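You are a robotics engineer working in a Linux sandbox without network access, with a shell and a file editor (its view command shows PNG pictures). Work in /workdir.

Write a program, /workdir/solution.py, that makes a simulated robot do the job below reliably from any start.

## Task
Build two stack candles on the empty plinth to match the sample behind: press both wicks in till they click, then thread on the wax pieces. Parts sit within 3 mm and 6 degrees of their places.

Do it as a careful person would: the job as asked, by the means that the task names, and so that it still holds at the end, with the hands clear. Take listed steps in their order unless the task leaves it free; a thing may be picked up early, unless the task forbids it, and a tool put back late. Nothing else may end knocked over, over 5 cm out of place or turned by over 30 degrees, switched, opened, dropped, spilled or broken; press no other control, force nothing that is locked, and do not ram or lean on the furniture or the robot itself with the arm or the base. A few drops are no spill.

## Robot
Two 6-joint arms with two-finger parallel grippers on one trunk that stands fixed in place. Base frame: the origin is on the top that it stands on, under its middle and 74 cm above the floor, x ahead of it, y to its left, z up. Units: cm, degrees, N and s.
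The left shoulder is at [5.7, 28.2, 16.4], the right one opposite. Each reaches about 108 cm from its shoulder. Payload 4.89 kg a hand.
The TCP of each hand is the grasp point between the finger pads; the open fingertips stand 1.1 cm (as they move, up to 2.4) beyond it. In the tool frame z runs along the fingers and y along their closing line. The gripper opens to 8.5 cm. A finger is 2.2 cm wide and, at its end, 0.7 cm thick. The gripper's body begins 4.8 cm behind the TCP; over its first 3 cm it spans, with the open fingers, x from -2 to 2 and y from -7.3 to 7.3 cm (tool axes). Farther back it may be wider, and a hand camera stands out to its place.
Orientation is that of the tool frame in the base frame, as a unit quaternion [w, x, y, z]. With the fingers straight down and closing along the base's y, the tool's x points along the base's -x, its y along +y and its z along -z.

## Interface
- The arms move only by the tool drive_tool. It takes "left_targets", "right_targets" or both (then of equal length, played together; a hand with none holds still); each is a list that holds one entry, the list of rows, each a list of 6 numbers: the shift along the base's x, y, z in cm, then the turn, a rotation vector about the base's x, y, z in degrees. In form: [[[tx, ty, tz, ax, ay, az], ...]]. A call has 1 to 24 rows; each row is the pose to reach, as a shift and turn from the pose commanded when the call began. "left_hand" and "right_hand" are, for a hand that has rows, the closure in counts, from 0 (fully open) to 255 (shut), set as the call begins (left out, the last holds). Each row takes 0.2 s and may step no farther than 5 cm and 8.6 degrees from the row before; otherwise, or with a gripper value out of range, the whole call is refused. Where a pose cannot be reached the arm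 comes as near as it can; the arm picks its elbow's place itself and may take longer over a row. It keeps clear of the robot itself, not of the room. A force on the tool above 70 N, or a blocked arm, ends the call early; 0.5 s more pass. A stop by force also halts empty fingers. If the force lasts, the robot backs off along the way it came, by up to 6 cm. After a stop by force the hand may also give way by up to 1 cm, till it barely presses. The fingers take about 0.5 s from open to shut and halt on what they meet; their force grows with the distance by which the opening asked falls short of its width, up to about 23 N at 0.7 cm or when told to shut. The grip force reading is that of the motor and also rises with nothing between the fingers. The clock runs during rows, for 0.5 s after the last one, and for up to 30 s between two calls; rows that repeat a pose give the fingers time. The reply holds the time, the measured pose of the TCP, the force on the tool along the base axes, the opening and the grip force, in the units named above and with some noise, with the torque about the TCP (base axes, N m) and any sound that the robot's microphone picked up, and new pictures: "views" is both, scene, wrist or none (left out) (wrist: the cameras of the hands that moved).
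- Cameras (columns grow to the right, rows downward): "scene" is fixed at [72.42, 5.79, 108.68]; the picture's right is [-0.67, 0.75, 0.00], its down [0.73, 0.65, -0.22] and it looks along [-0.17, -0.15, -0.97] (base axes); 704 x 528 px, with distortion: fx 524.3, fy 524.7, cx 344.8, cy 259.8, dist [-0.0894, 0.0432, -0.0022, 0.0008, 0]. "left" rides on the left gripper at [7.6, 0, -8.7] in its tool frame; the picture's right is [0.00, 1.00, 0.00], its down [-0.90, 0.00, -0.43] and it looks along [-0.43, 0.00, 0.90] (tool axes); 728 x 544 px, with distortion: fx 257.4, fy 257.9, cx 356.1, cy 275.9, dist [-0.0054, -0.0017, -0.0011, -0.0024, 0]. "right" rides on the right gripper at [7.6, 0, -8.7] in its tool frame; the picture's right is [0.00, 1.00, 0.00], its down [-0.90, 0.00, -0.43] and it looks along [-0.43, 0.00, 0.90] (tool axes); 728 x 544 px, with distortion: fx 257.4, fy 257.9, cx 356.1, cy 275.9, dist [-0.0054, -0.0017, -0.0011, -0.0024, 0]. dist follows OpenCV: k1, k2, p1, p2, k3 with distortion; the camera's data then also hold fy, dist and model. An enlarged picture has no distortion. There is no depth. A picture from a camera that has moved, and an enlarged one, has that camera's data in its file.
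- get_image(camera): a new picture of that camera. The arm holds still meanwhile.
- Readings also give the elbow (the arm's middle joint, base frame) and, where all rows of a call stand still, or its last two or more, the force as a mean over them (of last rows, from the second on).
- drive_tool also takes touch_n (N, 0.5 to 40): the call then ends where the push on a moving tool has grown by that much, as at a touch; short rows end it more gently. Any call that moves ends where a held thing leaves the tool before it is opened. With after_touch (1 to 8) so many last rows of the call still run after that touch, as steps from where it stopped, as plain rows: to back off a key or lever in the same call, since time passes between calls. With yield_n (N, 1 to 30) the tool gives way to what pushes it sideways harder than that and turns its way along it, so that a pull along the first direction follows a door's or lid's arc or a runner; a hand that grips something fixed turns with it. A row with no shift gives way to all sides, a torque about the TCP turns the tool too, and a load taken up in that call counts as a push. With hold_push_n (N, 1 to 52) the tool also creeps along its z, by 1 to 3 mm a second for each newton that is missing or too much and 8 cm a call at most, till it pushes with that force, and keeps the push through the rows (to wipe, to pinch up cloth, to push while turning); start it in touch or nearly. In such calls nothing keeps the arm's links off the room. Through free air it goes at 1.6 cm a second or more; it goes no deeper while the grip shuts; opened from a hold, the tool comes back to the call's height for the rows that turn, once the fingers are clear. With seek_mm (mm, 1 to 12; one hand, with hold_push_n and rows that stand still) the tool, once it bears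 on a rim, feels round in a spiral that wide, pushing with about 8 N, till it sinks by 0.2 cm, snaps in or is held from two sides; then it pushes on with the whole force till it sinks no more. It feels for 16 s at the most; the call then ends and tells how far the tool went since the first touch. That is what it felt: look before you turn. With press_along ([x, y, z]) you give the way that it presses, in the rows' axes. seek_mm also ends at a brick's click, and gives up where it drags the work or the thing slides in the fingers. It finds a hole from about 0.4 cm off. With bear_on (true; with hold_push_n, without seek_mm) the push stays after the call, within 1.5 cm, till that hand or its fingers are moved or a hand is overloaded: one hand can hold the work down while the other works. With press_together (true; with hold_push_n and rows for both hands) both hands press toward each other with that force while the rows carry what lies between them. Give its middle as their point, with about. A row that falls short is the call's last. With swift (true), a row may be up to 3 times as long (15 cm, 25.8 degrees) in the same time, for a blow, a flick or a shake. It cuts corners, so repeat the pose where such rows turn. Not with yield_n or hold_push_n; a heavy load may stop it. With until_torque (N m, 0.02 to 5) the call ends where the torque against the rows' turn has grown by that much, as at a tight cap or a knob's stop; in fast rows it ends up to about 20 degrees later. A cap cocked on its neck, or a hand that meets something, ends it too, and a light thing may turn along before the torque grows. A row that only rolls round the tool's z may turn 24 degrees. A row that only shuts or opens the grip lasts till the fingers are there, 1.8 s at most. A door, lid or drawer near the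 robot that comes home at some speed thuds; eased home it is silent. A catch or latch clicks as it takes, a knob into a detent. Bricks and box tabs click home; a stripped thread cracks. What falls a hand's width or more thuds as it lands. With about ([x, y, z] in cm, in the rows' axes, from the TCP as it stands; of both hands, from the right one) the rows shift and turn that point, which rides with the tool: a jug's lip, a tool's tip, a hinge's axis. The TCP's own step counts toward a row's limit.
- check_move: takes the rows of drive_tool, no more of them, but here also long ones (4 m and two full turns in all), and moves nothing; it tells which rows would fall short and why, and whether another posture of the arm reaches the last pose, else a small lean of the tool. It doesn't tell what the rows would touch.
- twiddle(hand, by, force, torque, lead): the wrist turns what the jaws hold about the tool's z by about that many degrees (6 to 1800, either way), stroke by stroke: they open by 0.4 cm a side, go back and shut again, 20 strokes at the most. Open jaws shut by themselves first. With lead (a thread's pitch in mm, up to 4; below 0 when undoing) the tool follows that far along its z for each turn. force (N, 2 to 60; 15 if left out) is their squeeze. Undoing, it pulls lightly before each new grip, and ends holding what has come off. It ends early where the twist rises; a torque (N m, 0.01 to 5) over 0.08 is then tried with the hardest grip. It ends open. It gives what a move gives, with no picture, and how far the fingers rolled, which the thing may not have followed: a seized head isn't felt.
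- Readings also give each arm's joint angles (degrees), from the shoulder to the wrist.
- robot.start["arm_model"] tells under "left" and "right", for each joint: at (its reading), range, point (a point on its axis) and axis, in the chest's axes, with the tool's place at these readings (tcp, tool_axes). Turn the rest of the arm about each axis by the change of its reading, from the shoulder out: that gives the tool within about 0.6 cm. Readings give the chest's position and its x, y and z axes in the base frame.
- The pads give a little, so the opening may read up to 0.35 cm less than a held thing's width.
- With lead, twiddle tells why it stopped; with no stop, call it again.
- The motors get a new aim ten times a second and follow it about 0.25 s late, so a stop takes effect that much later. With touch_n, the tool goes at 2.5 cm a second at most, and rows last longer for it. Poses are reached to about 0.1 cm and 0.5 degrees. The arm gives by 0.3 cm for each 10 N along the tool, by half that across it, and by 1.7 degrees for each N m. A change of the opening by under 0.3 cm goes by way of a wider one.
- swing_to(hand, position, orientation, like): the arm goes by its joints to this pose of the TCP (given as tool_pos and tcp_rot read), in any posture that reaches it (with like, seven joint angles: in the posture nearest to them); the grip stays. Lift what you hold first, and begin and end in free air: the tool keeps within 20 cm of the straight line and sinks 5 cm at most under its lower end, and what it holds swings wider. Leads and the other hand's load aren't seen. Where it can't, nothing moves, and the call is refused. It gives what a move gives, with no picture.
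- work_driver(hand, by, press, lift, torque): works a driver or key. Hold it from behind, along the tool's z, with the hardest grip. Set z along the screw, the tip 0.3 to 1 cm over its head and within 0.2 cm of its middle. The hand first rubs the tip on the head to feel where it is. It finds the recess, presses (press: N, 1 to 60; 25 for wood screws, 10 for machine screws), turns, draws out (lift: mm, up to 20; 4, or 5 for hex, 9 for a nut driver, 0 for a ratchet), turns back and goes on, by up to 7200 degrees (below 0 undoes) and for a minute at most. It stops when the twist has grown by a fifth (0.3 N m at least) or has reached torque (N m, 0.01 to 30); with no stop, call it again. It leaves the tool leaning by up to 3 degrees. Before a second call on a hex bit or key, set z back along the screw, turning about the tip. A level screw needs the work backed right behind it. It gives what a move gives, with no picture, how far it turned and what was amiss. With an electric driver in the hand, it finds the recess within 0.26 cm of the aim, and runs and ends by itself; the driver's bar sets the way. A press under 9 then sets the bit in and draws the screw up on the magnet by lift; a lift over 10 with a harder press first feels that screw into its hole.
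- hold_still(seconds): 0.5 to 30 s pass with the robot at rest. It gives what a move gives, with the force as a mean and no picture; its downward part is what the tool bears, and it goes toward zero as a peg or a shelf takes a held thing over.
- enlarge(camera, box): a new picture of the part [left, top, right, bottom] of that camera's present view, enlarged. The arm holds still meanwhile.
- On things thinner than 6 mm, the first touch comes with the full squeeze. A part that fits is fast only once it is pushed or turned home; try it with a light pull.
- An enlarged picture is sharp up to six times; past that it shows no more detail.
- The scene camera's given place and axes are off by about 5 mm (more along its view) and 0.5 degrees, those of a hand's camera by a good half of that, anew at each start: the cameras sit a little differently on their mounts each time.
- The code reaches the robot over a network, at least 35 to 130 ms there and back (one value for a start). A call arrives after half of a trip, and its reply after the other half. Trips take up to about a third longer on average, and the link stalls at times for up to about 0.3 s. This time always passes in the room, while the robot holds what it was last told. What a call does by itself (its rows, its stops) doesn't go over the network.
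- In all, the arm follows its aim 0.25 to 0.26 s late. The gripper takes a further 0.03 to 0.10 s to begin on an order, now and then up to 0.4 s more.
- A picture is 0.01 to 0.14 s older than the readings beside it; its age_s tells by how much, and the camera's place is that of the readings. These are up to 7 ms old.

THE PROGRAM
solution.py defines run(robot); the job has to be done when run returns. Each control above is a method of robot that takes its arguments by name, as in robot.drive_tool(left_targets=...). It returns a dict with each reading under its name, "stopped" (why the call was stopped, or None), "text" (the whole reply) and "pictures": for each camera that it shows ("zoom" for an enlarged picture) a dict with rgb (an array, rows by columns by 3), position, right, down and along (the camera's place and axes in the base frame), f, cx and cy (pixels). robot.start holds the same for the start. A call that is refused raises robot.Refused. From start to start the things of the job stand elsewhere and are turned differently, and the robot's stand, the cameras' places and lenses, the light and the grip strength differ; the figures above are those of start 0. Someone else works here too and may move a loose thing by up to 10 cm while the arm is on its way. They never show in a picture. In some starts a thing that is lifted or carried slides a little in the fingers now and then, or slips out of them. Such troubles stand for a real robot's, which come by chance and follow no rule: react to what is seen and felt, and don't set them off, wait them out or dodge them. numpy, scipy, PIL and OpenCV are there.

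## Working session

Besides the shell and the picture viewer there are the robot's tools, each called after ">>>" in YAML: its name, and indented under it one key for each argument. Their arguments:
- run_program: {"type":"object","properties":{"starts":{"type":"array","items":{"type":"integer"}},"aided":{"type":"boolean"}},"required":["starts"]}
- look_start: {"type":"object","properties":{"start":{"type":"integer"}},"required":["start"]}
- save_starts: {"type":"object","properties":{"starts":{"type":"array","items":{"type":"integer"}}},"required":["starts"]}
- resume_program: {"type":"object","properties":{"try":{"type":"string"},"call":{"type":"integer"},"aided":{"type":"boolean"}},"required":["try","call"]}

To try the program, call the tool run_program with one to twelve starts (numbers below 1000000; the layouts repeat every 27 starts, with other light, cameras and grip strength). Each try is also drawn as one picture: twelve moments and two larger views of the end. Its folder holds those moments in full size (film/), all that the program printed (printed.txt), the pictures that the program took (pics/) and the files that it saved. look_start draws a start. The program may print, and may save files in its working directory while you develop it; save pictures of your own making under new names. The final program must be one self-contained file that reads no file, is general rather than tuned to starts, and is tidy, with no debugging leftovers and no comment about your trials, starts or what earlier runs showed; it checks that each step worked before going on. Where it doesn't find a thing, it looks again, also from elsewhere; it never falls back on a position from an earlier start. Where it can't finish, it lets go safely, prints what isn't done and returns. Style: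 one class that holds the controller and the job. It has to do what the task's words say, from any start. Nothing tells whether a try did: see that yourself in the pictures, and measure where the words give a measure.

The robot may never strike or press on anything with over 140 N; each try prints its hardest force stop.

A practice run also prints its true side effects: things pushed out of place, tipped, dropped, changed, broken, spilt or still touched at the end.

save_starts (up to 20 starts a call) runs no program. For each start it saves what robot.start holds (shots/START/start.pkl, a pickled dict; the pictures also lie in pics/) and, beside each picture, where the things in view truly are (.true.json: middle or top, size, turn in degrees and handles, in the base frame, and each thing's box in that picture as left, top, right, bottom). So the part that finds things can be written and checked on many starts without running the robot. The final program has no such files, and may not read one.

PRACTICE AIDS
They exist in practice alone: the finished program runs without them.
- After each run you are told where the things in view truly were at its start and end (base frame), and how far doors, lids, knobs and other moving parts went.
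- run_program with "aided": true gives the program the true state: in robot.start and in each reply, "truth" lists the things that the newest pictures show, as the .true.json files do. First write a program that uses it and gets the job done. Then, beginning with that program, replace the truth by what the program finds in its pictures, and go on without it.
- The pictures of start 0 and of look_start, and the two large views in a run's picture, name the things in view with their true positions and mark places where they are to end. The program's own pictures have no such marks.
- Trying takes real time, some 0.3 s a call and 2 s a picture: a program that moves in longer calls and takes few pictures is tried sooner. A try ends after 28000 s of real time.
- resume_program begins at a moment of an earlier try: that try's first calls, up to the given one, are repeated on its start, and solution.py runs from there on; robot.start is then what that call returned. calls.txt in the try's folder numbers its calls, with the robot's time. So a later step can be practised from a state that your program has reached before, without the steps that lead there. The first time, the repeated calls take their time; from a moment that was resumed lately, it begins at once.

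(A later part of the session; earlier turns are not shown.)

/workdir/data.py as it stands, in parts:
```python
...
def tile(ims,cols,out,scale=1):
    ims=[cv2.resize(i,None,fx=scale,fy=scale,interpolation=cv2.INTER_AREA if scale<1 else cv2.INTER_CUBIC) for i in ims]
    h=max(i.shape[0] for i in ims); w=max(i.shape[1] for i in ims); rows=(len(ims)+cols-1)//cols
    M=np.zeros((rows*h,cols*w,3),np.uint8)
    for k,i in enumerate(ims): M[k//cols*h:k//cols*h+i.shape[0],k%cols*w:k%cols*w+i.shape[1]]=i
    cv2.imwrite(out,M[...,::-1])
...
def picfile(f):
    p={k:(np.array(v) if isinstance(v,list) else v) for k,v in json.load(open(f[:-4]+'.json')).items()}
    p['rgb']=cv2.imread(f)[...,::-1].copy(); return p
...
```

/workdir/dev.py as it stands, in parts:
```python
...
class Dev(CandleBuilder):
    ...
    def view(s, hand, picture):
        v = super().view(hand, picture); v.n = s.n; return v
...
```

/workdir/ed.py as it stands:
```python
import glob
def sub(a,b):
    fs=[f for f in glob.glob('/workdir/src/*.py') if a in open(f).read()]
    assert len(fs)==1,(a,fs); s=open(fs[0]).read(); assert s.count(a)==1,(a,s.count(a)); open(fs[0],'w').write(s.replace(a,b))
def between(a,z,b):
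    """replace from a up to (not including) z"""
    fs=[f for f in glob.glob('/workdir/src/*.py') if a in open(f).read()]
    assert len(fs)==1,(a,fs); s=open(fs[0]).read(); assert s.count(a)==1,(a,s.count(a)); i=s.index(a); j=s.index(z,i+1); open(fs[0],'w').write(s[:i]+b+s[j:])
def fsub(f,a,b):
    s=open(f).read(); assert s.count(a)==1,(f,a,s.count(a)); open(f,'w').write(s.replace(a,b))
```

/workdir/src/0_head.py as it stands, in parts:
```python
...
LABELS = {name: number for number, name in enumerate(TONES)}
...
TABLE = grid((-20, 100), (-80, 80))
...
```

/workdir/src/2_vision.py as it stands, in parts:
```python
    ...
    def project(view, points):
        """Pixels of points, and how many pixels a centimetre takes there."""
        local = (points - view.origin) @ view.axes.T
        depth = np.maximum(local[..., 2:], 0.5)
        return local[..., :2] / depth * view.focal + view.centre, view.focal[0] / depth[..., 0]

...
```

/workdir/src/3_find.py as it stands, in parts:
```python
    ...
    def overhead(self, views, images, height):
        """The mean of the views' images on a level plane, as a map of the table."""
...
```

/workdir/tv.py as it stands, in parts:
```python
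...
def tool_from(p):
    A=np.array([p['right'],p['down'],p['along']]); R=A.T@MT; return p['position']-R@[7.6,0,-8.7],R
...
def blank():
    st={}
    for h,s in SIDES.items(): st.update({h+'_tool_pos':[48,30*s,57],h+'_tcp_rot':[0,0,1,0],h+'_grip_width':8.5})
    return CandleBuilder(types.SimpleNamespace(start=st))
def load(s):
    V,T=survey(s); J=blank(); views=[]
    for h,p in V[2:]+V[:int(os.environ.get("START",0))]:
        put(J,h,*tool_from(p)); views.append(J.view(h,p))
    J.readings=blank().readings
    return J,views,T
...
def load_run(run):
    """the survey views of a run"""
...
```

>>> run_program:
  starts: [3,14,16,5,6,9]
  aided: true

```text
start 3: the program ran to its end; ended at 539 s after 409 calls; force stops 0; side effects: none; picture: runs/028_start3/film.png
truly, at the start (base frame, cm): candle plinth middle [31.6, -14.1, 1.0], turned 108.0 degrees; green wax disc middle [44.3, -65.5, 0.8], turned 166.0 degrees; pink wax ball middle [28.2, 5.2, 1.7], turned -140.0 degrees; yellow wax spindle middle [41.8, 4.8, 1.2], turned -64.0 degrees; purple wax drum middle [46.6, -22.9, 1.4], turned -13.0 degrees; orange wax cone middle [46.9, -16.7, 1.4], turned 94.0 degrees; cream wax dome middle [52.7, -13.5, 1.0], turned 163.0 degrees; orange wax drum middle [39.3, -14.8, 1.4], turned -30.0 degrees; pink wax spindle middle [40.5, -42.9, 1.2], turned 100.0 degrees; blue wax disc middle [52.4, 21.7, 0.8], turned 66.0 degrees; green wax cone middle [18.3, -7.1, 1.4], turned -103.0 degrees; yellow wax ball middle [40.5, -22.9, 1.7], turned 9.0 degrees; purple wax dome middle [46.4, 14.0, 1.0], turned 80.0 degrees; brass footed wick middle [22.0, -34.0, 9.1], turned 70.0 degrees; brass footed wick middle [43.3, -4.6, 9.1], turned 67.0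 degrees
truly, at the end (base frame, cm): candle plinth middle [31.6, -14.1, 1.0], turned 108.0 degrees; green wax disc middle [33.2, -18.9, 3.7], turned 127.0 degrees; pink wax ball middle [33.1, -18.8, 6.2], turned -160.0 degrees; yellow wax spindle middle [33.2, -18.8, 9.1], turned -69.0 degrees; purple wax drum middle [33.2, -18.8, 11.7], turned -1.0 degrees; orange wax cone middle [33.2, -18.9, 14.5], turned 72.0 degrees; cream wax dome middle [33.2, -18.8, 16.9], turned 157.0 degrees; orange wax drum middle [30.1, -9.3, 4.3], turned -11.0 degrees; pink wax spindle middle [30.0, -9.3, 6.9], turned 101.0 degrees; blue wax disc middle [30.2, -9.4, 8.9], turned 89.0 degrees; green wax cone middle [30.2, -9.4, 11.1], turned -107.0 degrees; yellow wax ball middle [30.2, -9.4, 14.2], turned 70.0 degrees; purple wax dome middle [30.1, -9.4, 16.9], turned 72.0 degrees; brass footed wick middle [30.1, -9.3, 10.3], turned 85.0 degrees; brass footed wick middle [33.2, -18.9, 10.3], turned 37.0 degrees
purple dome: stopped in row 2 (right hand): the held thing left the tool; the commanded pose is now the measured one
Candle 1: done
Candle 2: done
|s.|s.|.|.|.t|ps.|.t|.|.|.|.|.|.|XSccccccccccccccccccccccccccccccccccccccp.Ps 409 calls 539 s 704 real

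start 14: the program ran to its end; ended at 511 s after 358 calls; force stops 0; side effects: none; picture: runs/028_start14/film.png
truly, at the start (base frame, cm): candle plinth middle [43.3, 8.1, 1.0], turned 101.0 degrees; green wax disc middle [58.5, -1.3, 0.8], turned 133.0 degrees; pink wax ball middle [57.5, 41.8, 1.7], turned -60.0 degrees; yellow wax spindle middle [53.8, 27.1, 1.2], turned 84.0 degrees; purple wax drum middle [48.5, -25.5, 1.4], turned -91.0 degrees; orange wax cone middle [16.5, 38.3, 1.4], turned -14.0 degrees; cream wax dome middle [51.5, 18.1, 1.0], turned -82.0 degrees; orange wax drum middle [54.9, 35.3, 1.4], turned 178.0 degrees; pink wax spindle middle [55.3, 12.5, 1.2], turned -27.0 degrees; blue wax disc middle [31.8, 32.2, 0.8], turned 141.0 degrees; green wax cone middle [43.6, -5.7, 1.4], turned 130.0 degrees; yellow wax ball middle [51.5, 3.3, 1.7], turned -17.0 degrees; purple wax dome middle [57.2, 19.4, 1.0], turned 58.0 degrees; brass footed wick middle [36.3, -11.1, 9.1], turned 99.0 degrees; brass footed wick middle [38.6, 32.1, 9.1], turned -84.0 degrees; finished sample middle [31.7, 15.4, 12.2], turned 95.0 degrees
truly, at the end (base frame, cm): candle plinth middle [43.3, 8.1, 1.0], turned 101.0 degrees; green wax disc middle [44.2, 3.3, 3.7], turned 129.0 degrees; pink wax ball middle [44.2, 3.2, 6.2], turned -60.0 degrees; yellow wax spindle middle [44.2, 3.2, 9.1], turned 47.0 degrees; purple wax drum middle [44.3, 3.2, 11.7], turned -151.0 degrees; orange wax cone middle [44.4, 3.2, 14.5], turned -15.0 degrees; cream wax dome middle [44.3, 3.3, 16.9], turned -105.0 degrees; orange wax drum middle [42.4, 13.1, 4.3], turned -141.0 degrees; pink wax spindle middle [42.4, 13.1, 6.9], turned 8.0 degrees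; blue wax disc middle [42.4, 13.0, 8.9], turned 140.0 degrees; green wax cone middle [42.5, 13.0, 11.1], turned -129.0 degrees; yellow wax ball middle [42.4, 13.0, 14.2], turned -26.0 degrees; purple wax dome middle [42.4, 13.0, 16.9], turned 52.0 degrees; brass footed wick middle [44.3, 3.2, 10.3], turned 161.0 degrees; brass footed wick middle [42.4, 13.1, 10.3], turned -84.0 degrees
orange cone: the arm fell short of its aim
Candle 1: done
Candle 2: done
|s.|s.|.t|.|.|ps.|.t|.ptPspPs|.|M.|.|ccccc.|.|. 358 calls 510 s 673 real

start 16: the program ran to its end; ended at 732 s after 483 calls; force stops 0; side effects: stack cream dome on the floor; picture: runs/028_start16/film.png
truly, at the start (base frame, cm): candle plinth middle [11.3, -1.5, 1.0], turned 89.0 degrees; green wax disc middle [38.4, -2.2, 0.8], turned 127.0 degrees; pink wax ball middle [36.1, 40.9, 1.7], turned 21.0 degrees; yellow wax spindle middle [40.1, 14.4, 1.2], turned -24.0 degrees; purple wax drum middle [30.1, -3.3, 1.4], turned 17.0 degrees; orange wax cone middle [34.9, 7.0, 1.4], turned -101.0 degrees; cream wax dome middle [19.2, -26.9, 1.0], turned -17.0 degrees; orange wax drum middle [24.9, 9.4, 1.4], turned -126.0 degrees; pink wax spindle middle [22.1, -18.1, 1.2], turned 125.0 degrees; blue wax disc middle [16.5, 34.0, 0.8], turned -148.0 degrees; green wax cone middle [32.6, -22.0, 1.4], turned -170.0 degrees; yellow wax ball middle [5.8, -28.6, 1.7], turned 164.0 degrees; purple wax dome middle [24.2, 29.4, 1.0], turned 37.0 degrees; brass footed wick middle [9.2, -18.4, 9.1], turned 62.0 degrees; brass footed wick middle [12.7, 18.2, 9.1], turned 129.0 degrees
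truly, at the end (base frame, cm): candle plinth middle [11.4, -1.5, 1.0], turned 89.0 degrees; green wax disc middle [11.3, -6.5, 3.7], turned 128.0 degrees; pink wax ball middle [11.4, -6.6, 6.2], turned 37.0 degrees; yellow wax spindle middle [11.4, -6.6, 9.1], turned -29.0 degrees; purple wax drum middle [11.3, -6.6, 11.7], turned 23.0 degrees; orange wax cone middle [11.3, -6.6, 14.5], turned -95.0 degrees; cream wax dome middle [20.4, -8.8, -73.0], turned -158.0 degrees; orange wax drum middle [11.4, 3.5, 4.3], turned 171.0 degrees; pink wax spindle middle [11.4, 3.5, 6.9], turned 120.0 degrees; blue wax disc middle [11.5, 3.4, 8.9], turned -161.0 degrees; green wax cone middle [11.5, 3.4, 11.1], turned -175.0 degrees; yellow wax ball middle [11.4, 3.5, 14.2], turned 147.0 degrees; purple wax dome middle [11.5, 3.5, 16.9], turned 36.0 degrees; brass footed wick middle [11.3, -6.5, 10.3], turned 62.0 degrees; brass footed wick middle [11.4, 3.5, 10.3], turned 129.0 degrees
blue disc: the arm fell short of its aim
cream dome: stopped in row 4 (right hand): the held thing left the tool; the commanded pose is now the measured one
cream dome: the cream dome met something above its seat
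cream dome: the cream dome met something above its seat
cream dome: the cream dome met something above its seat
cream dome: no hand has room to grip the cream dome
cream dome: no hand has room to grip the cream dome
cream dome: no hand has room to grip the cream dome
cream dome: no hand has room to grip the cream dome
cream dome: no hand has room to grip the cream dome
cream dome: no hand has room to grip the cream dome
cream dome: no hand has room to grip the cream dome
cream dome: no hand has room to grip the cream dome
Candle 1: cream dome not in place
Candle 2: done
|s.|s.|.|ps.|.|.|.t|ps.|.|.|.|.|.|XSD.SD.SD.SD.tSc 483 calls 732 s 1018 real

start 5: the program ran to its end; ended at 508 s after 359 calls; force stops 0; side effects: none; picture: runs/028_start5/film.png
truly, at the start (base frame, cm): candle plinth middle [21.3, -13.2, 1.0], turned -6.0 degrees; green wax disc middle [49.4, -20.7, 0.8], turned 176.0 degrees; pink wax ball middle [41.7, 10.1, 1.7], turned 56.0 degrees; yellow wax spindle middle [50.9, 9.1, 1.2], turned -133.0 degrees; purple wax drum middle [46.4, -36.1, 1.4], turned -153.0 degrees; orange wax cone middle [23.4, 25.6, 1.4], turned -21.0 degrees; cream wax dome middle [39.2, -40.9, 1.0], turned 155.0 degrees; orange wax drum middle [14.7, 3.4, 1.4], turned -162.0 degrees; pink wax spindle middle [50.1, -43.6, 1.2], turned 111.0 degrees; blue wax disc middle [51.7, 25.2, 0.8], turned -74.0 degrees; green wax cone middle [51.7, -6.0, 1.4], turned -115.0 degrees; yellow wax ball middle [35.7, -49.4, 1.7], turned -28.0 degrees; purple wax dome middle [38.9, 27.7, 1.0], turned -145.0 degrees; brass footed wick middle [42.1, -21.7, 9.1], turned 103.0 degrees; brass footed wick middle [41.2, -6.0, 9.1], turned 36.0 degrees
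truly, at the end (base frame, cm): candle plinth middle [21.3, -13.2, 1.0], turned -6.0 degrees; green wax disc middle [26.3, -13.7, 3.7], turned 179.0 degrees; pink wax ball middle [26.3, -13.6, 6.2], turned 3.0 degrees; yellow wax spindle middle [26.3, -13.8, 9.1], turned -141.0 degrees; purple wax drum middle [26.2, -13.7, 11.7], turned -148.0 degrees; orange wax cone middle [26.3, -13.6, 14.5], turned -12.0 degrees; cream wax dome middle [26.3, -13.6, 16.9], turned 159.0 degrees; orange wax drum middle [16.3, -12.6, 4.3], turned -144.0 degrees; pink wax spindle middle [16.3, -12.5, 6.9], turned -169.0 degrees; blue wax disc middle [16.3, -12.6, 8.9], turned 55.0 degrees; green wax cone middle [16.4, -12.6, 11.1], turned -108.0 degrees; yellow wax ball middle [16.4, -12.7, 14.2], turned 3.0 degrees; purple wax dome middle [16.4, -12.7, 16.9], turned -58.0 degrees; brass footed wick middle [16.3, -12.6, 10.3], turned 161.0 degrees; brass footed wick middle [26.3, -13.7, 10.3], turned 21.0 degrees
Candle 1: done
Candle 2: done
|s.|s.|.|.t|S.t|.t|.t|.t|.|.|.|.|.|. 359 calls 508 s 584 real

start 6: the program ran to its end; ended at 467 s after 329 calls; force stops 0; side effects: none; picture: runs/028_start6/film.png
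truly, at the start (base frame, cm): candle plinth middle [31.1, 0.9, 1.0], turned 88.0 degrees; green wax disc middle [36.8, -27.0, 0.8], turned 173.0 degrees; pink wax ball middle [40.8, 23.0, 1.7], turned -132.0 degrees; yellow wax spindle middle [38.7, -16.3, 1.2], turned -88.0 degrees; purple wax drum middle [45.5, -32.4, 1.4], turned 76.0 degrees; orange wax cone middle [31.8, 23.6, 1.4], turned -135.0 degrees; cream wax dome middle [58.5, -17.9, 1.0], turned -130.0 degrees; orange wax drum middle [55.8, 37.7, 1.4], turned 23.0 degrees; pink wax spindle middle [50.1, -16.0, 1.2], turned 4.0 degrees; blue wax disc middle [48.3, 2.9, 0.8], turned 14.0 degrees; green wax cone middle [48.6, -7.8, 1.4], turned -143.0 degrees; yellow wax ball middle [45.4, -44.6, 1.7], turned 144.0 degrees; purple wax dome middle [53.4, 25.0, 1.0], turned 174.0 degrees; brass footed wick middle [28.7, -16.8, 9.1], turned 173.0 degrees; brass footed wick middle [36.7, 16.2, 9.1], turned -97.0 degrees
truly, at the end (base frame, cm): candle plinth middle [31.1, 1.0, 1.0], turned 88.0 degrees; green wax disc middle [31.0, -4.0, 3.7], turned 167.0 degrees; pink wax ball middle [30.9, -4.1, 6.2], turned -135.0 degrees; yellow wax spindle middle [30.9, -4.1, 9.1], turned -80.0 degrees; purple wax drum middle [30.9, -4.1, 11.7], turned 52.0 degrees; orange wax cone middle [31.0, -4.1, 14.5], turned -130.0 degrees; cream wax dome middle [31.0, -4.1, 16.9], turned -127.0 degrees; orange wax drum middle [31.3, 6.0, 4.3], turned 27.0 degrees; pink wax spindle middle [31.3, 5.9, 6.9], turned 11.0 degrees; blue wax disc middle [31.2, 6.0, 8.9], turned 13.0 degrees; green wax cone middle [31.3, 6.0, 11.1], turned -136.0 degrees; yellow wax ball middle [31.2, 5.9, 14.2], turned 118.0 degrees; purple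 wax dome middle [31.3, 6.0, 16.9], turned 178.0 degrees; brass footed wick middle [30.9, -4.0, 10.3], turned 158.0 degrees; brass footed wick middle [31.3, 6.0, 10.3], turned -68.0 degrees
Candle 1: done
Candle 2: done
|s.|s.|.t|.|.t|.t|.t|.pPs|.|.|M.|.|.|. 329 calls 467 s 565 real

start 9: the program ran to its end; ended at 358 s after 252 calls; force stops 0; side effects: none; picture: runs/028_start9/film.png
truly, at the start (base frame, cm): candle plinth middle [30.2, -11.5, 1.0], turned 78.0 degrees; green wax disc middle [30.4, -40.8, 0.8], turned -164.0 degrees; pink wax ball middle [49.8, 5.5, 1.7], turned 116.0 degrees; yellow wax spindle middle [43.3, -6.6, 1.2], turned 159.0 degrees; purple wax drum middle [57.5, -16.0, 1.4], turned 118.0 degrees; orange wax cone middle [38.9, 25.8, 1.4], turned 162.0 degrees; cream wax dome middle [41.4, -21.1, 1.0], turned -69.0 degrees; orange wax drum middle [55.0, -6.0, 1.4], turned -12.0 degrees; pink wax spindle middle [38.8, -46.3, 1.2], turned -46.0 degrees; blue wax disc middle [28.0, 3.8, 0.8], turned -89.0 degrees; green wax cone middle [46.8, -44.4, 1.4], turned 74.0 degrees; yellow wax ball middle [52.0, -26.8, 1.7], turned -33.0 degrees; purple wax dome middle [38.6, 7.9, 1.0], turned -12.0 degrees; brass footed wick middle [29.7, -31.6, 9.1], turned 93.0 degrees; brass footed wick middle [33.2, 16.1, 9.1], turned 71.0 degrees
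truly, at the end (base frame, cm): candle plinth middle [30.2, -11.5, 1.0], turned 78.0 degrees; green wax disc middle [29.2, -16.3, 3.7], turned 132.0 degrees; pink wax ball middle [29.1, -16.5, 6.2], turned 112.0 degrees; yellow wax spindle middle [29.1, -16.5, 9.1], turned 148.0 degrees; purple wax drum middle [29.2, -16.3, 11.7], turned 126.0 degrees; orange wax cone middle [29.2, -16.4, 14.5], turned 169.0 degrees; cream wax dome middle [29.2, -16.4, 16.9], turned 169.0 degrees; orange wax drum middle [55.3, -6.0, 1.4], turned -1.0 degrees; pink wax spindle middle [38.8, -46.3, 1.2], turned -46.0 degrees; blue wax disc middle [28.0, 3.8, 0.8], turned -89.0 degrees; green wax cone middle [46.8, -44.4, 1.4], turned 74.0 degrees; yellow wax ball middle [52.0, -26.8, 1.7], turned -33.0 degrees; purple wax dome middle [38.6, 7.9, 1.0], turned -12.0 degrees; brass footed wick middle [31.3, -6.6, 10.3], turned 92.0 degrees; brass footed wick middle [29.2, -16.4, 10.3], turned 70.0 degrees
orange drum: no hand has room to grip the orange drum
orange drum: no hand has room to grip the orange drum
orange drum: no hand has room to grip the orange drum
orange drum: no hand has room to grip the orange drum
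orange drum: no hand has room to grip the orange drum
orange drum: no hand has room to grip the orange drum
orange drum: no hand has room to grip the orange drum
orange drum: no hand has room to grip the orange drum
orange drum: no hand has room to grip the orange drum
orange drum: no hand has room to grip the orange drum
orange drum: no hand has room to grip the orange drum
orange drum: no hand has room to grip the orange drum
orange drum: no hand has room to grip the orange drum
orange drum: no hand has room to grip the orange drum
orange drum: no hand has room to grip the orange drum
orange drum: no hand has room to grip the orange drum
orange drum: no hand has room to grip the orange drum
orange drum: no hand has room to grip the orange drum
orange drum: no hand has room to grip the orange drum
Candle 1: done
Candle 2: orange drum not in place, pink spindle not in place, blue disc not in place, green cone not in place, yellow ball not in place, purple dome not in place
|s.|s.|.|S|.t|.t|.|.|S. 252 calls 358 s 448 real
```

```bash
cd /workdir
awk '/== orange drum/{p=1} /== green disc/{if(p)exit} p' runs/028_start9/log.txt | head -12 | cut -c1-200; grep -A14 "== orange drum" runs/028_start9/log.txt | cut -c1-200 | head -16; echo; grep -A70 "== cream dome" runs/028_start16/log.txt | cut -c1-190
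```

```text
[90|123] == orange drum 1
[90|123]  grasp [54.9 -6.1  0. ] left True [210.  50.] room 4.2
[96|133]  look True moved [ 0.05  0.1  -0.  ] err [-0.02  0.04  0.  ] tilt 0.0/0 score 0.76
[100|141]  search [56.  -5.3  8.6]
[116|161]  found [39.  24.9  1.2] err [-15.39  30.18   0.67] tilt 53.5/0 score 0.61
[116|161]  grasp [39.  24.9  1.2] NONE
[116|161]  grasp [39.  24.9  1.2] NONE
[116|161]  grasp [39.  24.9  1.2] NONE
[116|161]  grasp [39.  24.9  1.2] NONE
[116|161]  grasp [39.  24.9  1.2] NONE
[116|161]  grasp [39.  24.9  1.2] NONE
[116|161]  grasp [39.  24.9  1.2] NONE
[90|123] == orange drum 1
[90|123]  grasp [54.9 -6.1  0. ] left True [210.  50.] room 4.2
[96|133]  look True moved [ 0.05  0.1  -0.  ] err [-0.02  0.04  0.  ] tilt 0.0/0 score 0.76
[100|141]  search [56.  -5.3  8.6]
[116|161]  found [39.  24.9  1.2] err [-15.39  30.18   0.67] tilt 53.5/0 score 0.61
[116|161]  grasp [39.  24.9  1.2] NONE
[116|161]  grasp [39.  24.9  1.2] NONE
[116|161]  grasp [39.  24.9  1.2] NONE
[116|161]  grasp [39.  24.9  1.2] NONE
[116|161]  grasp [39.  24.9  1.2] NONE
[116|161]  grasp [39.  24.9  1.2] NONE
[116|161]  grasp [39.  24.9  1.2] NONE
[116|161]  grasp [39.  24.9  1.2] NONE
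[116|161]  grasp [39.  24.9  1.2] NONE
[116|161]  grasp [39.  24.9  1.2] NONE

[305|442] == cream dome 0
[305|442]  grasp [ 19.5 -26.9   0. ] right True [180.  50.] room 3.3
[308|447]  look True moved [-0.1   0.11 -0.  ] err [ 0.22  0.16 -0.  ] tilt 0.0/0 score 0.90
[311|455]    STOPPED stopped in row 4 (right hand): the held thing left the tool; the commanded pose is now the measured one
[312|456]  search [ 20.5 -26.8   8.7]
[324|470]  found [ 17.2 -22.2   2. ] err [0.21 0.12 0.  ] tilt 168.2/180 score 0.58
[324|470]  grasp [ 17.2 -22.2   2. ] right False [164.  62.] room 1.6
[328|475]  look True moved [ 0.19 -0.05  0.01] err [0.36 0.08 0.  ] tilt 170.3/180 score 0.58
[331|481]  set down
[335|494]    touch 2 True [37.99, -1.53, 2.99] [0.5, 0.4, 1.1] 3.1
[335|494]  let go at [ 26.91   4.41 -14.25]
[337|496]  search [38.5 -2.1  1.6]
[355|520]  found [40.2 -4.9  0.8] err [0.1  0.19 0.78] tilt 21.4/180 score 0.58
[355|520]  grasp [40.2 -4.9  0.8] left True [30. 29.] room 6.5
[363|537]  look True moved [ 0.17 -0.09 -0.01] err [0.27 0.1  0.77] tilt 21.4/180 score 0.58
[372|553]  hold True d [-0.25 -0.06  0.05] lean [0.1 0.7] o 0.78 h 0.43 r 0.00 w 3.04 err [ 0.3  -0.07  0.85] tilt 0.8/159
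[372|553]  target [11.41 -6.51 19.3 ] off [-0.18  0.01] lean 0.0 h 0.00 r 0.63 heading 165 [([11.3, -6.5, 10.3], 0)]
[374|556]  align 1 [ 0.01 -0.02] [12.28 -6.79 23.16] lean 0.1
[375|557]    touch 4 True [12.29, -6.83, 22.92] [0.9, 0.5, 1.2] 3.04
[381|562]  hold True d [-0.28  0.02  0.05] lean [0.1 0.6] o 0.78 h 0.39 r 0.00 w 3.04 err [0.34 0.09 0.79] tilt 0.7/159
[381|562]  target [11.44 -6.52 19.3 ] off [-0.15 -0.  ] lean 0.0 h 0.00 r 0.65 heading 195 [([11.3, -6.5, 10.3], 0)]
[383|565]  align 1 [ 0.01 -0.01] [12.27 -6.27 23.41] lean 0.1
[384|566]    touch 4 True [12.24, -6.24, 22.91] [-0.4, 0.4, 1.7] 3.04
[390|571]  hold True d [-0.24 -0.05  0.06] lean [0.1 0.5] o 0.78 h 0.40 r 0.00 w 3.04 err [ 0.36 -0.03  0.86] tilt 0.3/159
[390|571]  target [11.42 -6.51 19.3 ] off [-0.18  0.01] lean 0.0 h 0.00 r 0.67 heading 165 [([11.3, -6.5, 10.3], 0)]
[397|581]  align 6 [0.01 0.  ] [12.29 -6.77 23.33] lean 0.3
[398|582]    touch 4 True [12.35, -6.79, 22.9] [0.5, 0.0, 0.7] 3.04
[399|583]  set down
[403|594]    touch 2 True [39.71, 4.02, 3.6] [-0.2, -0.3, 0.6] 3.04
[403|594]  let go at [ 28.61  11.3  -14.91]
[405|596]  search [40.2  4.8  1. ]
[422|619]  found [40.6  5.4  2. ] err [0.16 0.   0.04] tilt 178.3/180 score 0.72
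[422|619]  grasp [40.6  5.4  2. ] left False [ 75. -40.] room 3.8
[426|628]  look True moved [-0.02 -0.04 -0.  ] err [ 0.13 -0.02  0.03] tilt 179.2/180 score 0.72
[429|635]  set down
[433|647]    touch 2 True [40.13, -0.64, 2.38] [0.1, -0.9, -0.1] 3.16
[433|647]  let go at [ 28.89   6.66 -14.37]
[435|649]  search [40.5  0.1  1.5]
[450|667]  found [42.5  2.9  2. ] err [0.14 0.02 0.05] tilt 177.7/180 score 0.73
[450|667]  grasp [42.5  2.9  2. ] left False [ 90. -40.] room 3.6
[454|676]  look True moved [-0.   -0.03  0.  ] err [0.12 0.   0.05] tilt 178.7/180 score 0.73
[457|683]  set down
[461|695]    touch 2 True [41.94, 2.22, 2.4] [0.6, 0.2, 0.4] 3.2
[461|695]  let go at [ 30.91   9.42 -14.41]
[462|696]    heard thud
[463|698]  search [42.5  2.9  1.5]
[473|715]  found [-19.2  25.1   1.6] err [-40.36  34.64  74.57] tilt 93.3/180 score 0.44
[473|715]  grasp [-19.2  25.1   1.6] NONE
[473|715]  grasp [-19.2  25.1   1.6] NONE
[473|715]  grasp [-19.2  25.1   1.6] NONE
[473|715]  grasp [-19.2  25.1   1.6] NONE
[473|715]  grasp [-19.2  25.1   1.6] NONE
[473|715]  grasp [-19.2  25.1   1.6] NONE
[473|715]  grasp [-19.2  25.1   1.6] NONE
[473|715]  grasp [-19.2  25.1   1.6] NONE
[474|715]    check left hand would fall short: row 2, 3, 4, 5 (row 2: the arm would meet the robot's body; short by 7.6 cm and 0.0 degrees; another posture of the arm re
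[481|727]  seated True 8 err [ 0.2  -0.02 -0.  ] tilt 0.0/0
```

```bash
cd /workdir; cat > t_pics.py <<'E'
# t_pics.py run first_call last_call : montage of the pictures taken between two calls
from tv import *
run=sys.argv[1]; a,b=map(int,sys.argv[2:4])
calls=[int(l.split()[0]) for l in open(f'{run}/calls.txt') if 'get_image' in l or 'enlarge' in l]
fs=sorted((f for f in glob.glob(f'{run}/pics/*.png') if not f.split('/')[-1].startswith('000')),key=lambda f:int(f.split('/')[-1].split('_')[0]))
def between_calls(a,b): return [(c,f) for c,f in zip(calls,fs) if a<=c<=b]
if __name__=='__main__':
    sel=between_calls(a,b); print(len(calls),len(fs),sel)
    tile([cv2.imread(f)[...,::-1] for c,f in sel],int(sys.argv[4]) if len(sys.argv)>4 else 3,'pics/a.png',.6)
E
python t_pics.py runs/028_start9 96 116; sed -n 97,116p runs/028_start9/calls.txt | tr '\n' ';'
```

```text
54 54 [(96, 'runs/028_start9/pics/116_left.png'), (103, 'runs/028_start9/pics/124_left.png'), (106, 'runs/028_start9/pics/128_left.png'), (109, 'runs/028_start9/pics/131_left.png'), (112, 'runs/028_start9/pics/134_left.png'), (116, 'runs/028_start9/pics/139_left.png')]
97 137.9 s drive_tool;98 138.8 s drive_tool;99 140.2 s drive_tool;100 141.2 s drive_tool;101 141.3 s check_move;102 144.2 s drive_tool;103 144.3 s get_image;104 144.4 s check_move;105 147.6 s drive_tool;106 147.7 s get_image;107 148.4 s check_move;108 151.2 s drive_tool;109 151.2 s get_image;110 151.5 s check_move;111 154.7 s drive_tool;112 154.7 s get_image;113 155.1 s check_move;114 159.7 s drive_tool;115 160.7 s drive_tool;116 160.7 s get_image;
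```

View /workdir/pics/a.png

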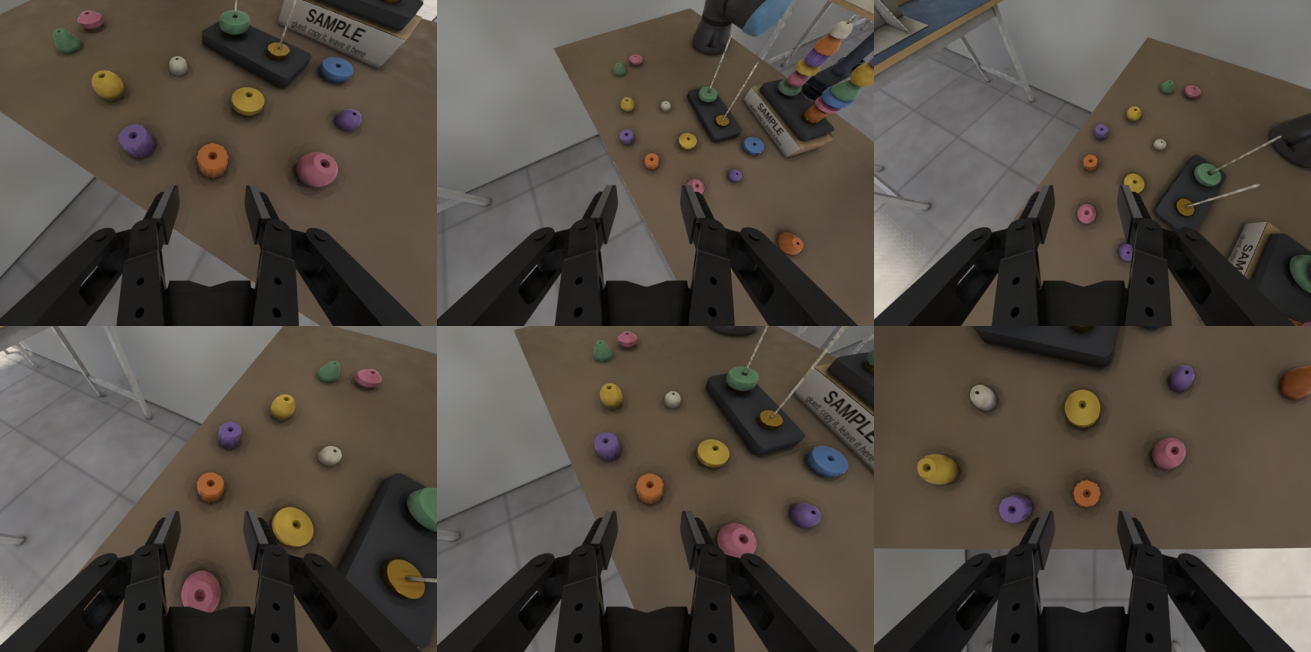

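```bash
cd /workdir; cat > t_dome.py <<'E'
import sys; sys.argv=['x','runs/028_start16','0','0']
from t_pics import *
J=blank(); ims=[]
for (a,b,c) in ((313,328,(17.0,-22.3,1)),(338,363,(40.1,-5.1,1)),(406,426,(40.4,5.4,1)),(436,454,(42.4,2.9,1))):
    row=[]
    for n,f in between_calls(a,b)[-4:]:
        h=f[:-4].split('_')[-1]; p=picfile(f); put(J,h,*tool_from(p),5); J.table_tone[h]=(.15,-.21,4.4); v=J.view(h,p)
        u,sc=J.project(v,np.array(c)); k=240/(7*sc); M=np.array([[k,0,120-k*u[0]],[0,k,120-k*u[1]]])
        row.append(cv2.warpAffine(v.rgb,M,(240,240),flags=cv2.INTER_CUBIC).clip(0,255).astype(np.uint8))
    ims+=row
ims+=[cv2.resize(cv2.imread(f)[...,::-1],(320,240))[:,40:280] for n,f in between_calls(464,475)[:4]]
tile(ims,4,'pics/a.png')
E
python t_dome.py
```

```text
(no output)
```

View /workdir/pics/a.png

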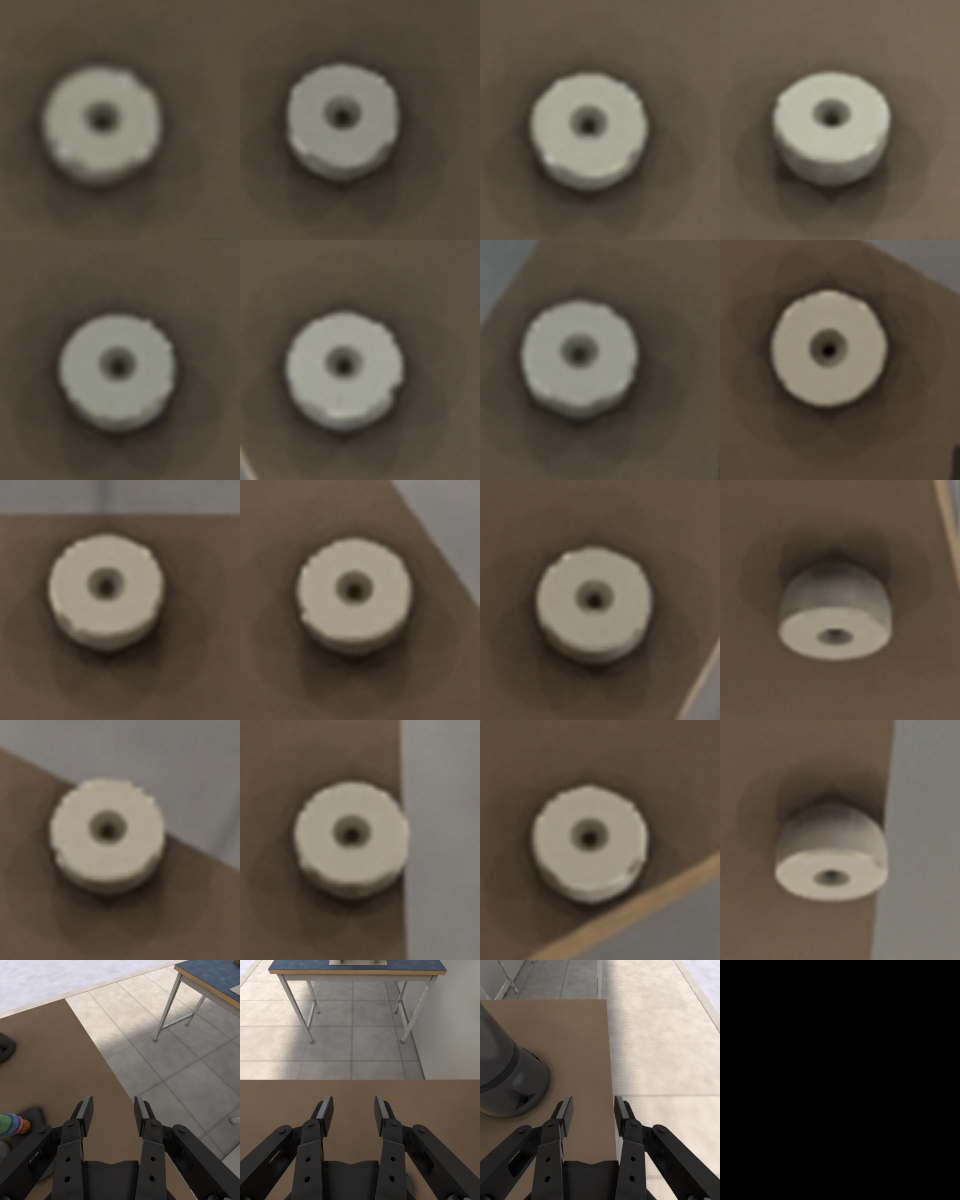

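```bash
cd /workdir; cat > t_tab.py <<'E'
from tv import *
ims=[]
for s in list(range(27,54))+['runs/026_start14','runs/028_start16','runs/028_start5']:
    J,views=load(s)[:2] if isinstance(s,int) else load_run(s)
    m=J.overhead(views,[v.label==LABELS['table'] for v in views],0)
    b=cv2.morphologyEx(np.uint8(m>.5),cv2.MORPH_OPEN,np.ones((9,9)))
    n,lab,st,_=cv2.connectedComponentsWithStats(b); k=1+st[1:,4].argmax(); hull=cv2.convexHull(cv2.findNonZero(np.uint8(lab==k)))
    im=np.dstack([np.uint8(m*255)]*3).copy(); cv2.polylines(im,[hull],True,(255,0,0),2); ims.append(im)
    P=TABLE[hull[:,0,1],hull[:,0,0]]; print(s,P.min(0)[:2],P.max(0)[:2],end=' | ')
tile(ims,6,'pics/a.png',.62)
E
python t_tab.py
```

```text
27 [ -6. -72.] [64.  53.5] | 28 [ -4. -71.] [64.  53.5] | 29 [ -5.5 -72. ] [64.  53.5] | 30 [ -9.5 -14.5] [59. 48.] | 31 [ -5.  -61.5] [63.5 63. ] | 32 [ -9.5 -76. ] [58.5 48. ] | 33 [ -5.5 -61.5] [63. 64.] | 34 [ -5.5 -52.5] [64.  72.5] | 35 [ -5. -62.] [63.5 62.5] | 36 [ -3.5 -70.5] [63.5 53.5] | 37 [-10.  -76.5] [58.5 48.5] | 38 [ -5. -71.] [63.5 53.5] | 39 [ -6.  -51.5] [63.5 74.5] | 40 [ -6.  -61.5] [64. 64.] | 41 [ -5.5 -51.5] [63.5 39. ] | 42 [-10.5 -76.5] [58.5 48.5] | 43 [-20.  -62.5] [43.5 63. ] | 44 [ -5.5 -72. ] [63.5 53.5] | 45 [ -3.5 -61.5] [63.5 63.5] | 46 [ -5.5 -51.5] [63.5 73. ] | 47 [ -5.  -61.5] [64.  62.5] | 48 [ -5.  -70.5] [63.5 53.5] | 49 [-20.  -38.5] [84.  78.5] | 50 [-20. -80.] [85. 38.] | 51 [ -5.  -71.5] [64.  53.5] | 52 [ -5. -51.] [63.5 73. ] | 53 [-10.5 -76.5] [58.5 48.5] | runs/026_start14 [ -5.  -52.5] [63.5 74. ] | runs/028_start16 [-20.  -61.5] [44.  62.5] | runs/028_start5 [-10.5 -76.5] [58.5 48.5] | 
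```

View /workdir/pics/a.png

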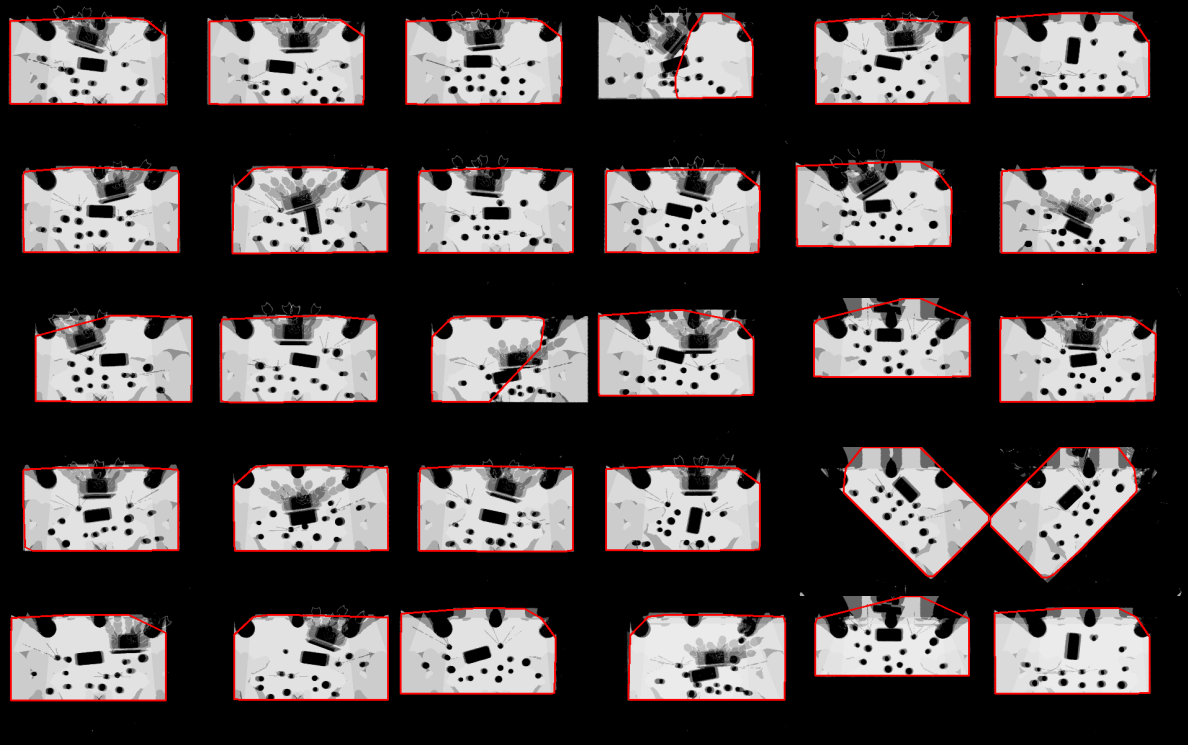

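```bash
cd /workdir
cat runs/028_start*/log.txt | awk '/let go at/{z=$NF; sub(/\]/,"",z); if(z=="")z=$(NF-1); t=0; on=1} /thud/{t=1} /seated/{if(on&&z+0>6)printf "%s%s ",z,(t?"t":""); on=0}'; echo
cat runs/028_start*/log.txt | grep "check " | sed 's/.*(row [0-9]*: //; s/;.*//' | sort | uniq -c
for s in 3 14 6; do grep -B5 -A3 "heard pop" runs/028_start$s/log.txt | grep -E "hold|align|heard|let go|touch|press|target" | cut -c1-150; echo; done; grep -B4 -A2 "heard pop" runs/028_start16/log.txt | grep -E "hold|align|heard|let go" | cut -c1-150
```

```text
8.91t 8.9 9.07 9.t 9.05t 8.44 7.67 9. 8.97 9.03 9.04t 8.43 7.8 8.96 8.93 9.08t 9.02t 8.96 8.37 7.72 9.01 9.01t 9.t 9.07t 9.t 8.95t 8.41 7.75 9.01t 9. 9.06t 8.99t 9.01t 9.04 8.41 7.84 8.99 9.01t 8.98t 7.82 
     38 joint 6 at its end (1 is at the shoulder)
      6 the arm would meet the robot's body
[151|212]  hold True d [ 0.14  0.04 -0.03] lean [-0.1  0.8] o 0.67 h 0.75 r 0.00 w 4.78 err [ 0.11 -0.05 -0.03] tilt 0.9/3
[151|212]  target [30.16 -9.35 19.3 ] off [0.07 0.08] lean 0.0 h 0.00 r 0.92 heading 210 [([30.1, -9.3, 10.3], 0)]
[154|216]  align 2 [-0.   -0.02] [31.05 -8.76 23.21] lean 0.2
[155|219]    heard pop
[157|227]    heard snap
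[157|227]    touch 2.5 True [31.03, -8.75, 8.2] [0.6, 0.0, 0.8] 4.78
[157|227]  let go at [ 0.04  0.07 -0.02]
[373|493]  hold True d [ 0.14  0.13 -0.02] lean [ 0.1 -0.6] o 0.85 h 0.76 r 0.00 w 3.13 err [ 0.11 -0.03  0.01] tilt 0.7/0
[373|493]  target [30.23 -9.39 19.3 ] off [0.13 0.04] lean 0.0 h 0.00 r 0.67 heading 210 [([30.1, -9.3, 10.3], 0)]
[377|498]  align 3 [ 0.01 -0.02] [31.29 -8.68 23.33] lean 0.1
[378|500]    heard pop
[380|505]    touch 2.5 True [31.3, -8.63, 18.68] [-0.4, 0.3, 0.5] 3.1
[386|510]  pressed 6 18.61 [1.3, 0.7, 11.5] [-0.17, 0.01, -0.02]
[386|510]  let go at [0.21 0.03 0.03]

[154|222]  hold True d [-0.06  0.05  0.  ] lean [ 0.2 -1.8] o 0.74 h 0.79 r 0.00 w 4.96 err [-0.08 -0.01 -0.08] tilt 1.9/2
[154|222]  target [42.36 13.01 19.3 ] off [0.07 0.03] lean 0.0 h 0.00 r 0.91 heading 195 [([42.4, 13.1, 10.3], 0)]
[156|225]  align 1 [ 0.01 -0.02] [43.22 13.2  23.37] lean 0.3
[157|228]    heard pop
[159|236]    heard snap
[159|236]    touch 2.5 True [43.16, 13.2, 8.16] [0.0, 0.4, 1.4] 4.93
[159|236]  let go at [ 0.02  0.01 -0.04]
[191|281]  hold True d [-0.08 -0.02 -0.01] lean [-0.1 -0.1] o 0.76 h 0.72 r 0.00 w 5.23 err [-0.07 -0.09 -0.05] tilt 0.3/0
[191|281]  target [42.32 13.01 19.3 ] off [0.03 0.02] lean 0.0 h 0.00 r 0.92 heading 210 [([42.4, 13.1, 10.3], 0)]
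[200|294]  align 8 [-0.03 -0.01] [42.98 13.36 23.06] lean 0.2
[201|296]  let go at [-0.01  0.01  9.05]
[202|297]    heard pop, thud
[204|299]  press again
[212|311]    heard snap
[212|311]  pressed 4 10.66 [1.4, 0.2, 10.3] [-0.09, 0.03, 0.03]
[213|312]    heard pop
[214|314]  press again
[220|325]    heard snap
[220|325]  pressed 2 10.62 [-0.3, 1.7, 2.6] [0.01, 0.06, -0.02]

[173|255]  hold True d [ 0.13 -0.16  0.03] lean [-0.1  0.1] o 0.81 h 0.81 r 0.00 w 5.3 err [ 0.05  0.31 -0.05] tilt 0.2/0
[173|255]  target [31.3   6.23 19.3 ] off [-0.07  0.02] lean 0.0 h 0.00 r 0.92 heading 225 [([31.3, 5.9, 10.3], 0)]
[175|258]  align 1 [-0.    0.01] [32.12  6.83 23.1 ] lean 0.2
[176|259]  let go at [-0.06  0.03  9.04]
[177|260]    heard pop
[179|262]  press again
[184|271]    heard snap

[106|144]  hold True d [ 0.08 -0.17 -0.05] lean [-0.   0.7] o 0.66 h 0.76 r 0.00 w 5.22 err [ 0.23  0.15 -0.01] tilt 0.7/0
[110|150]  align 3 [0.01 0.01] [12.3  -6.75 22.92] lean 0.2
[111|154]    heard pop
[113|161]    heard snap
[188|271]  hold True d [-0.3  -0.18 -0.58] lean [0.1 0.6] o 0.68 h 0.73 r 0.00 w 5.26 err [ 0.09  0.19 -0.43] tilt 0.3/4
[192|276]  align 3 [ 0.02 -0.  ] [12.07  3.31 23.64] lean 0.3
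[193|278]    heard pop
[195|287]    heard snap
```

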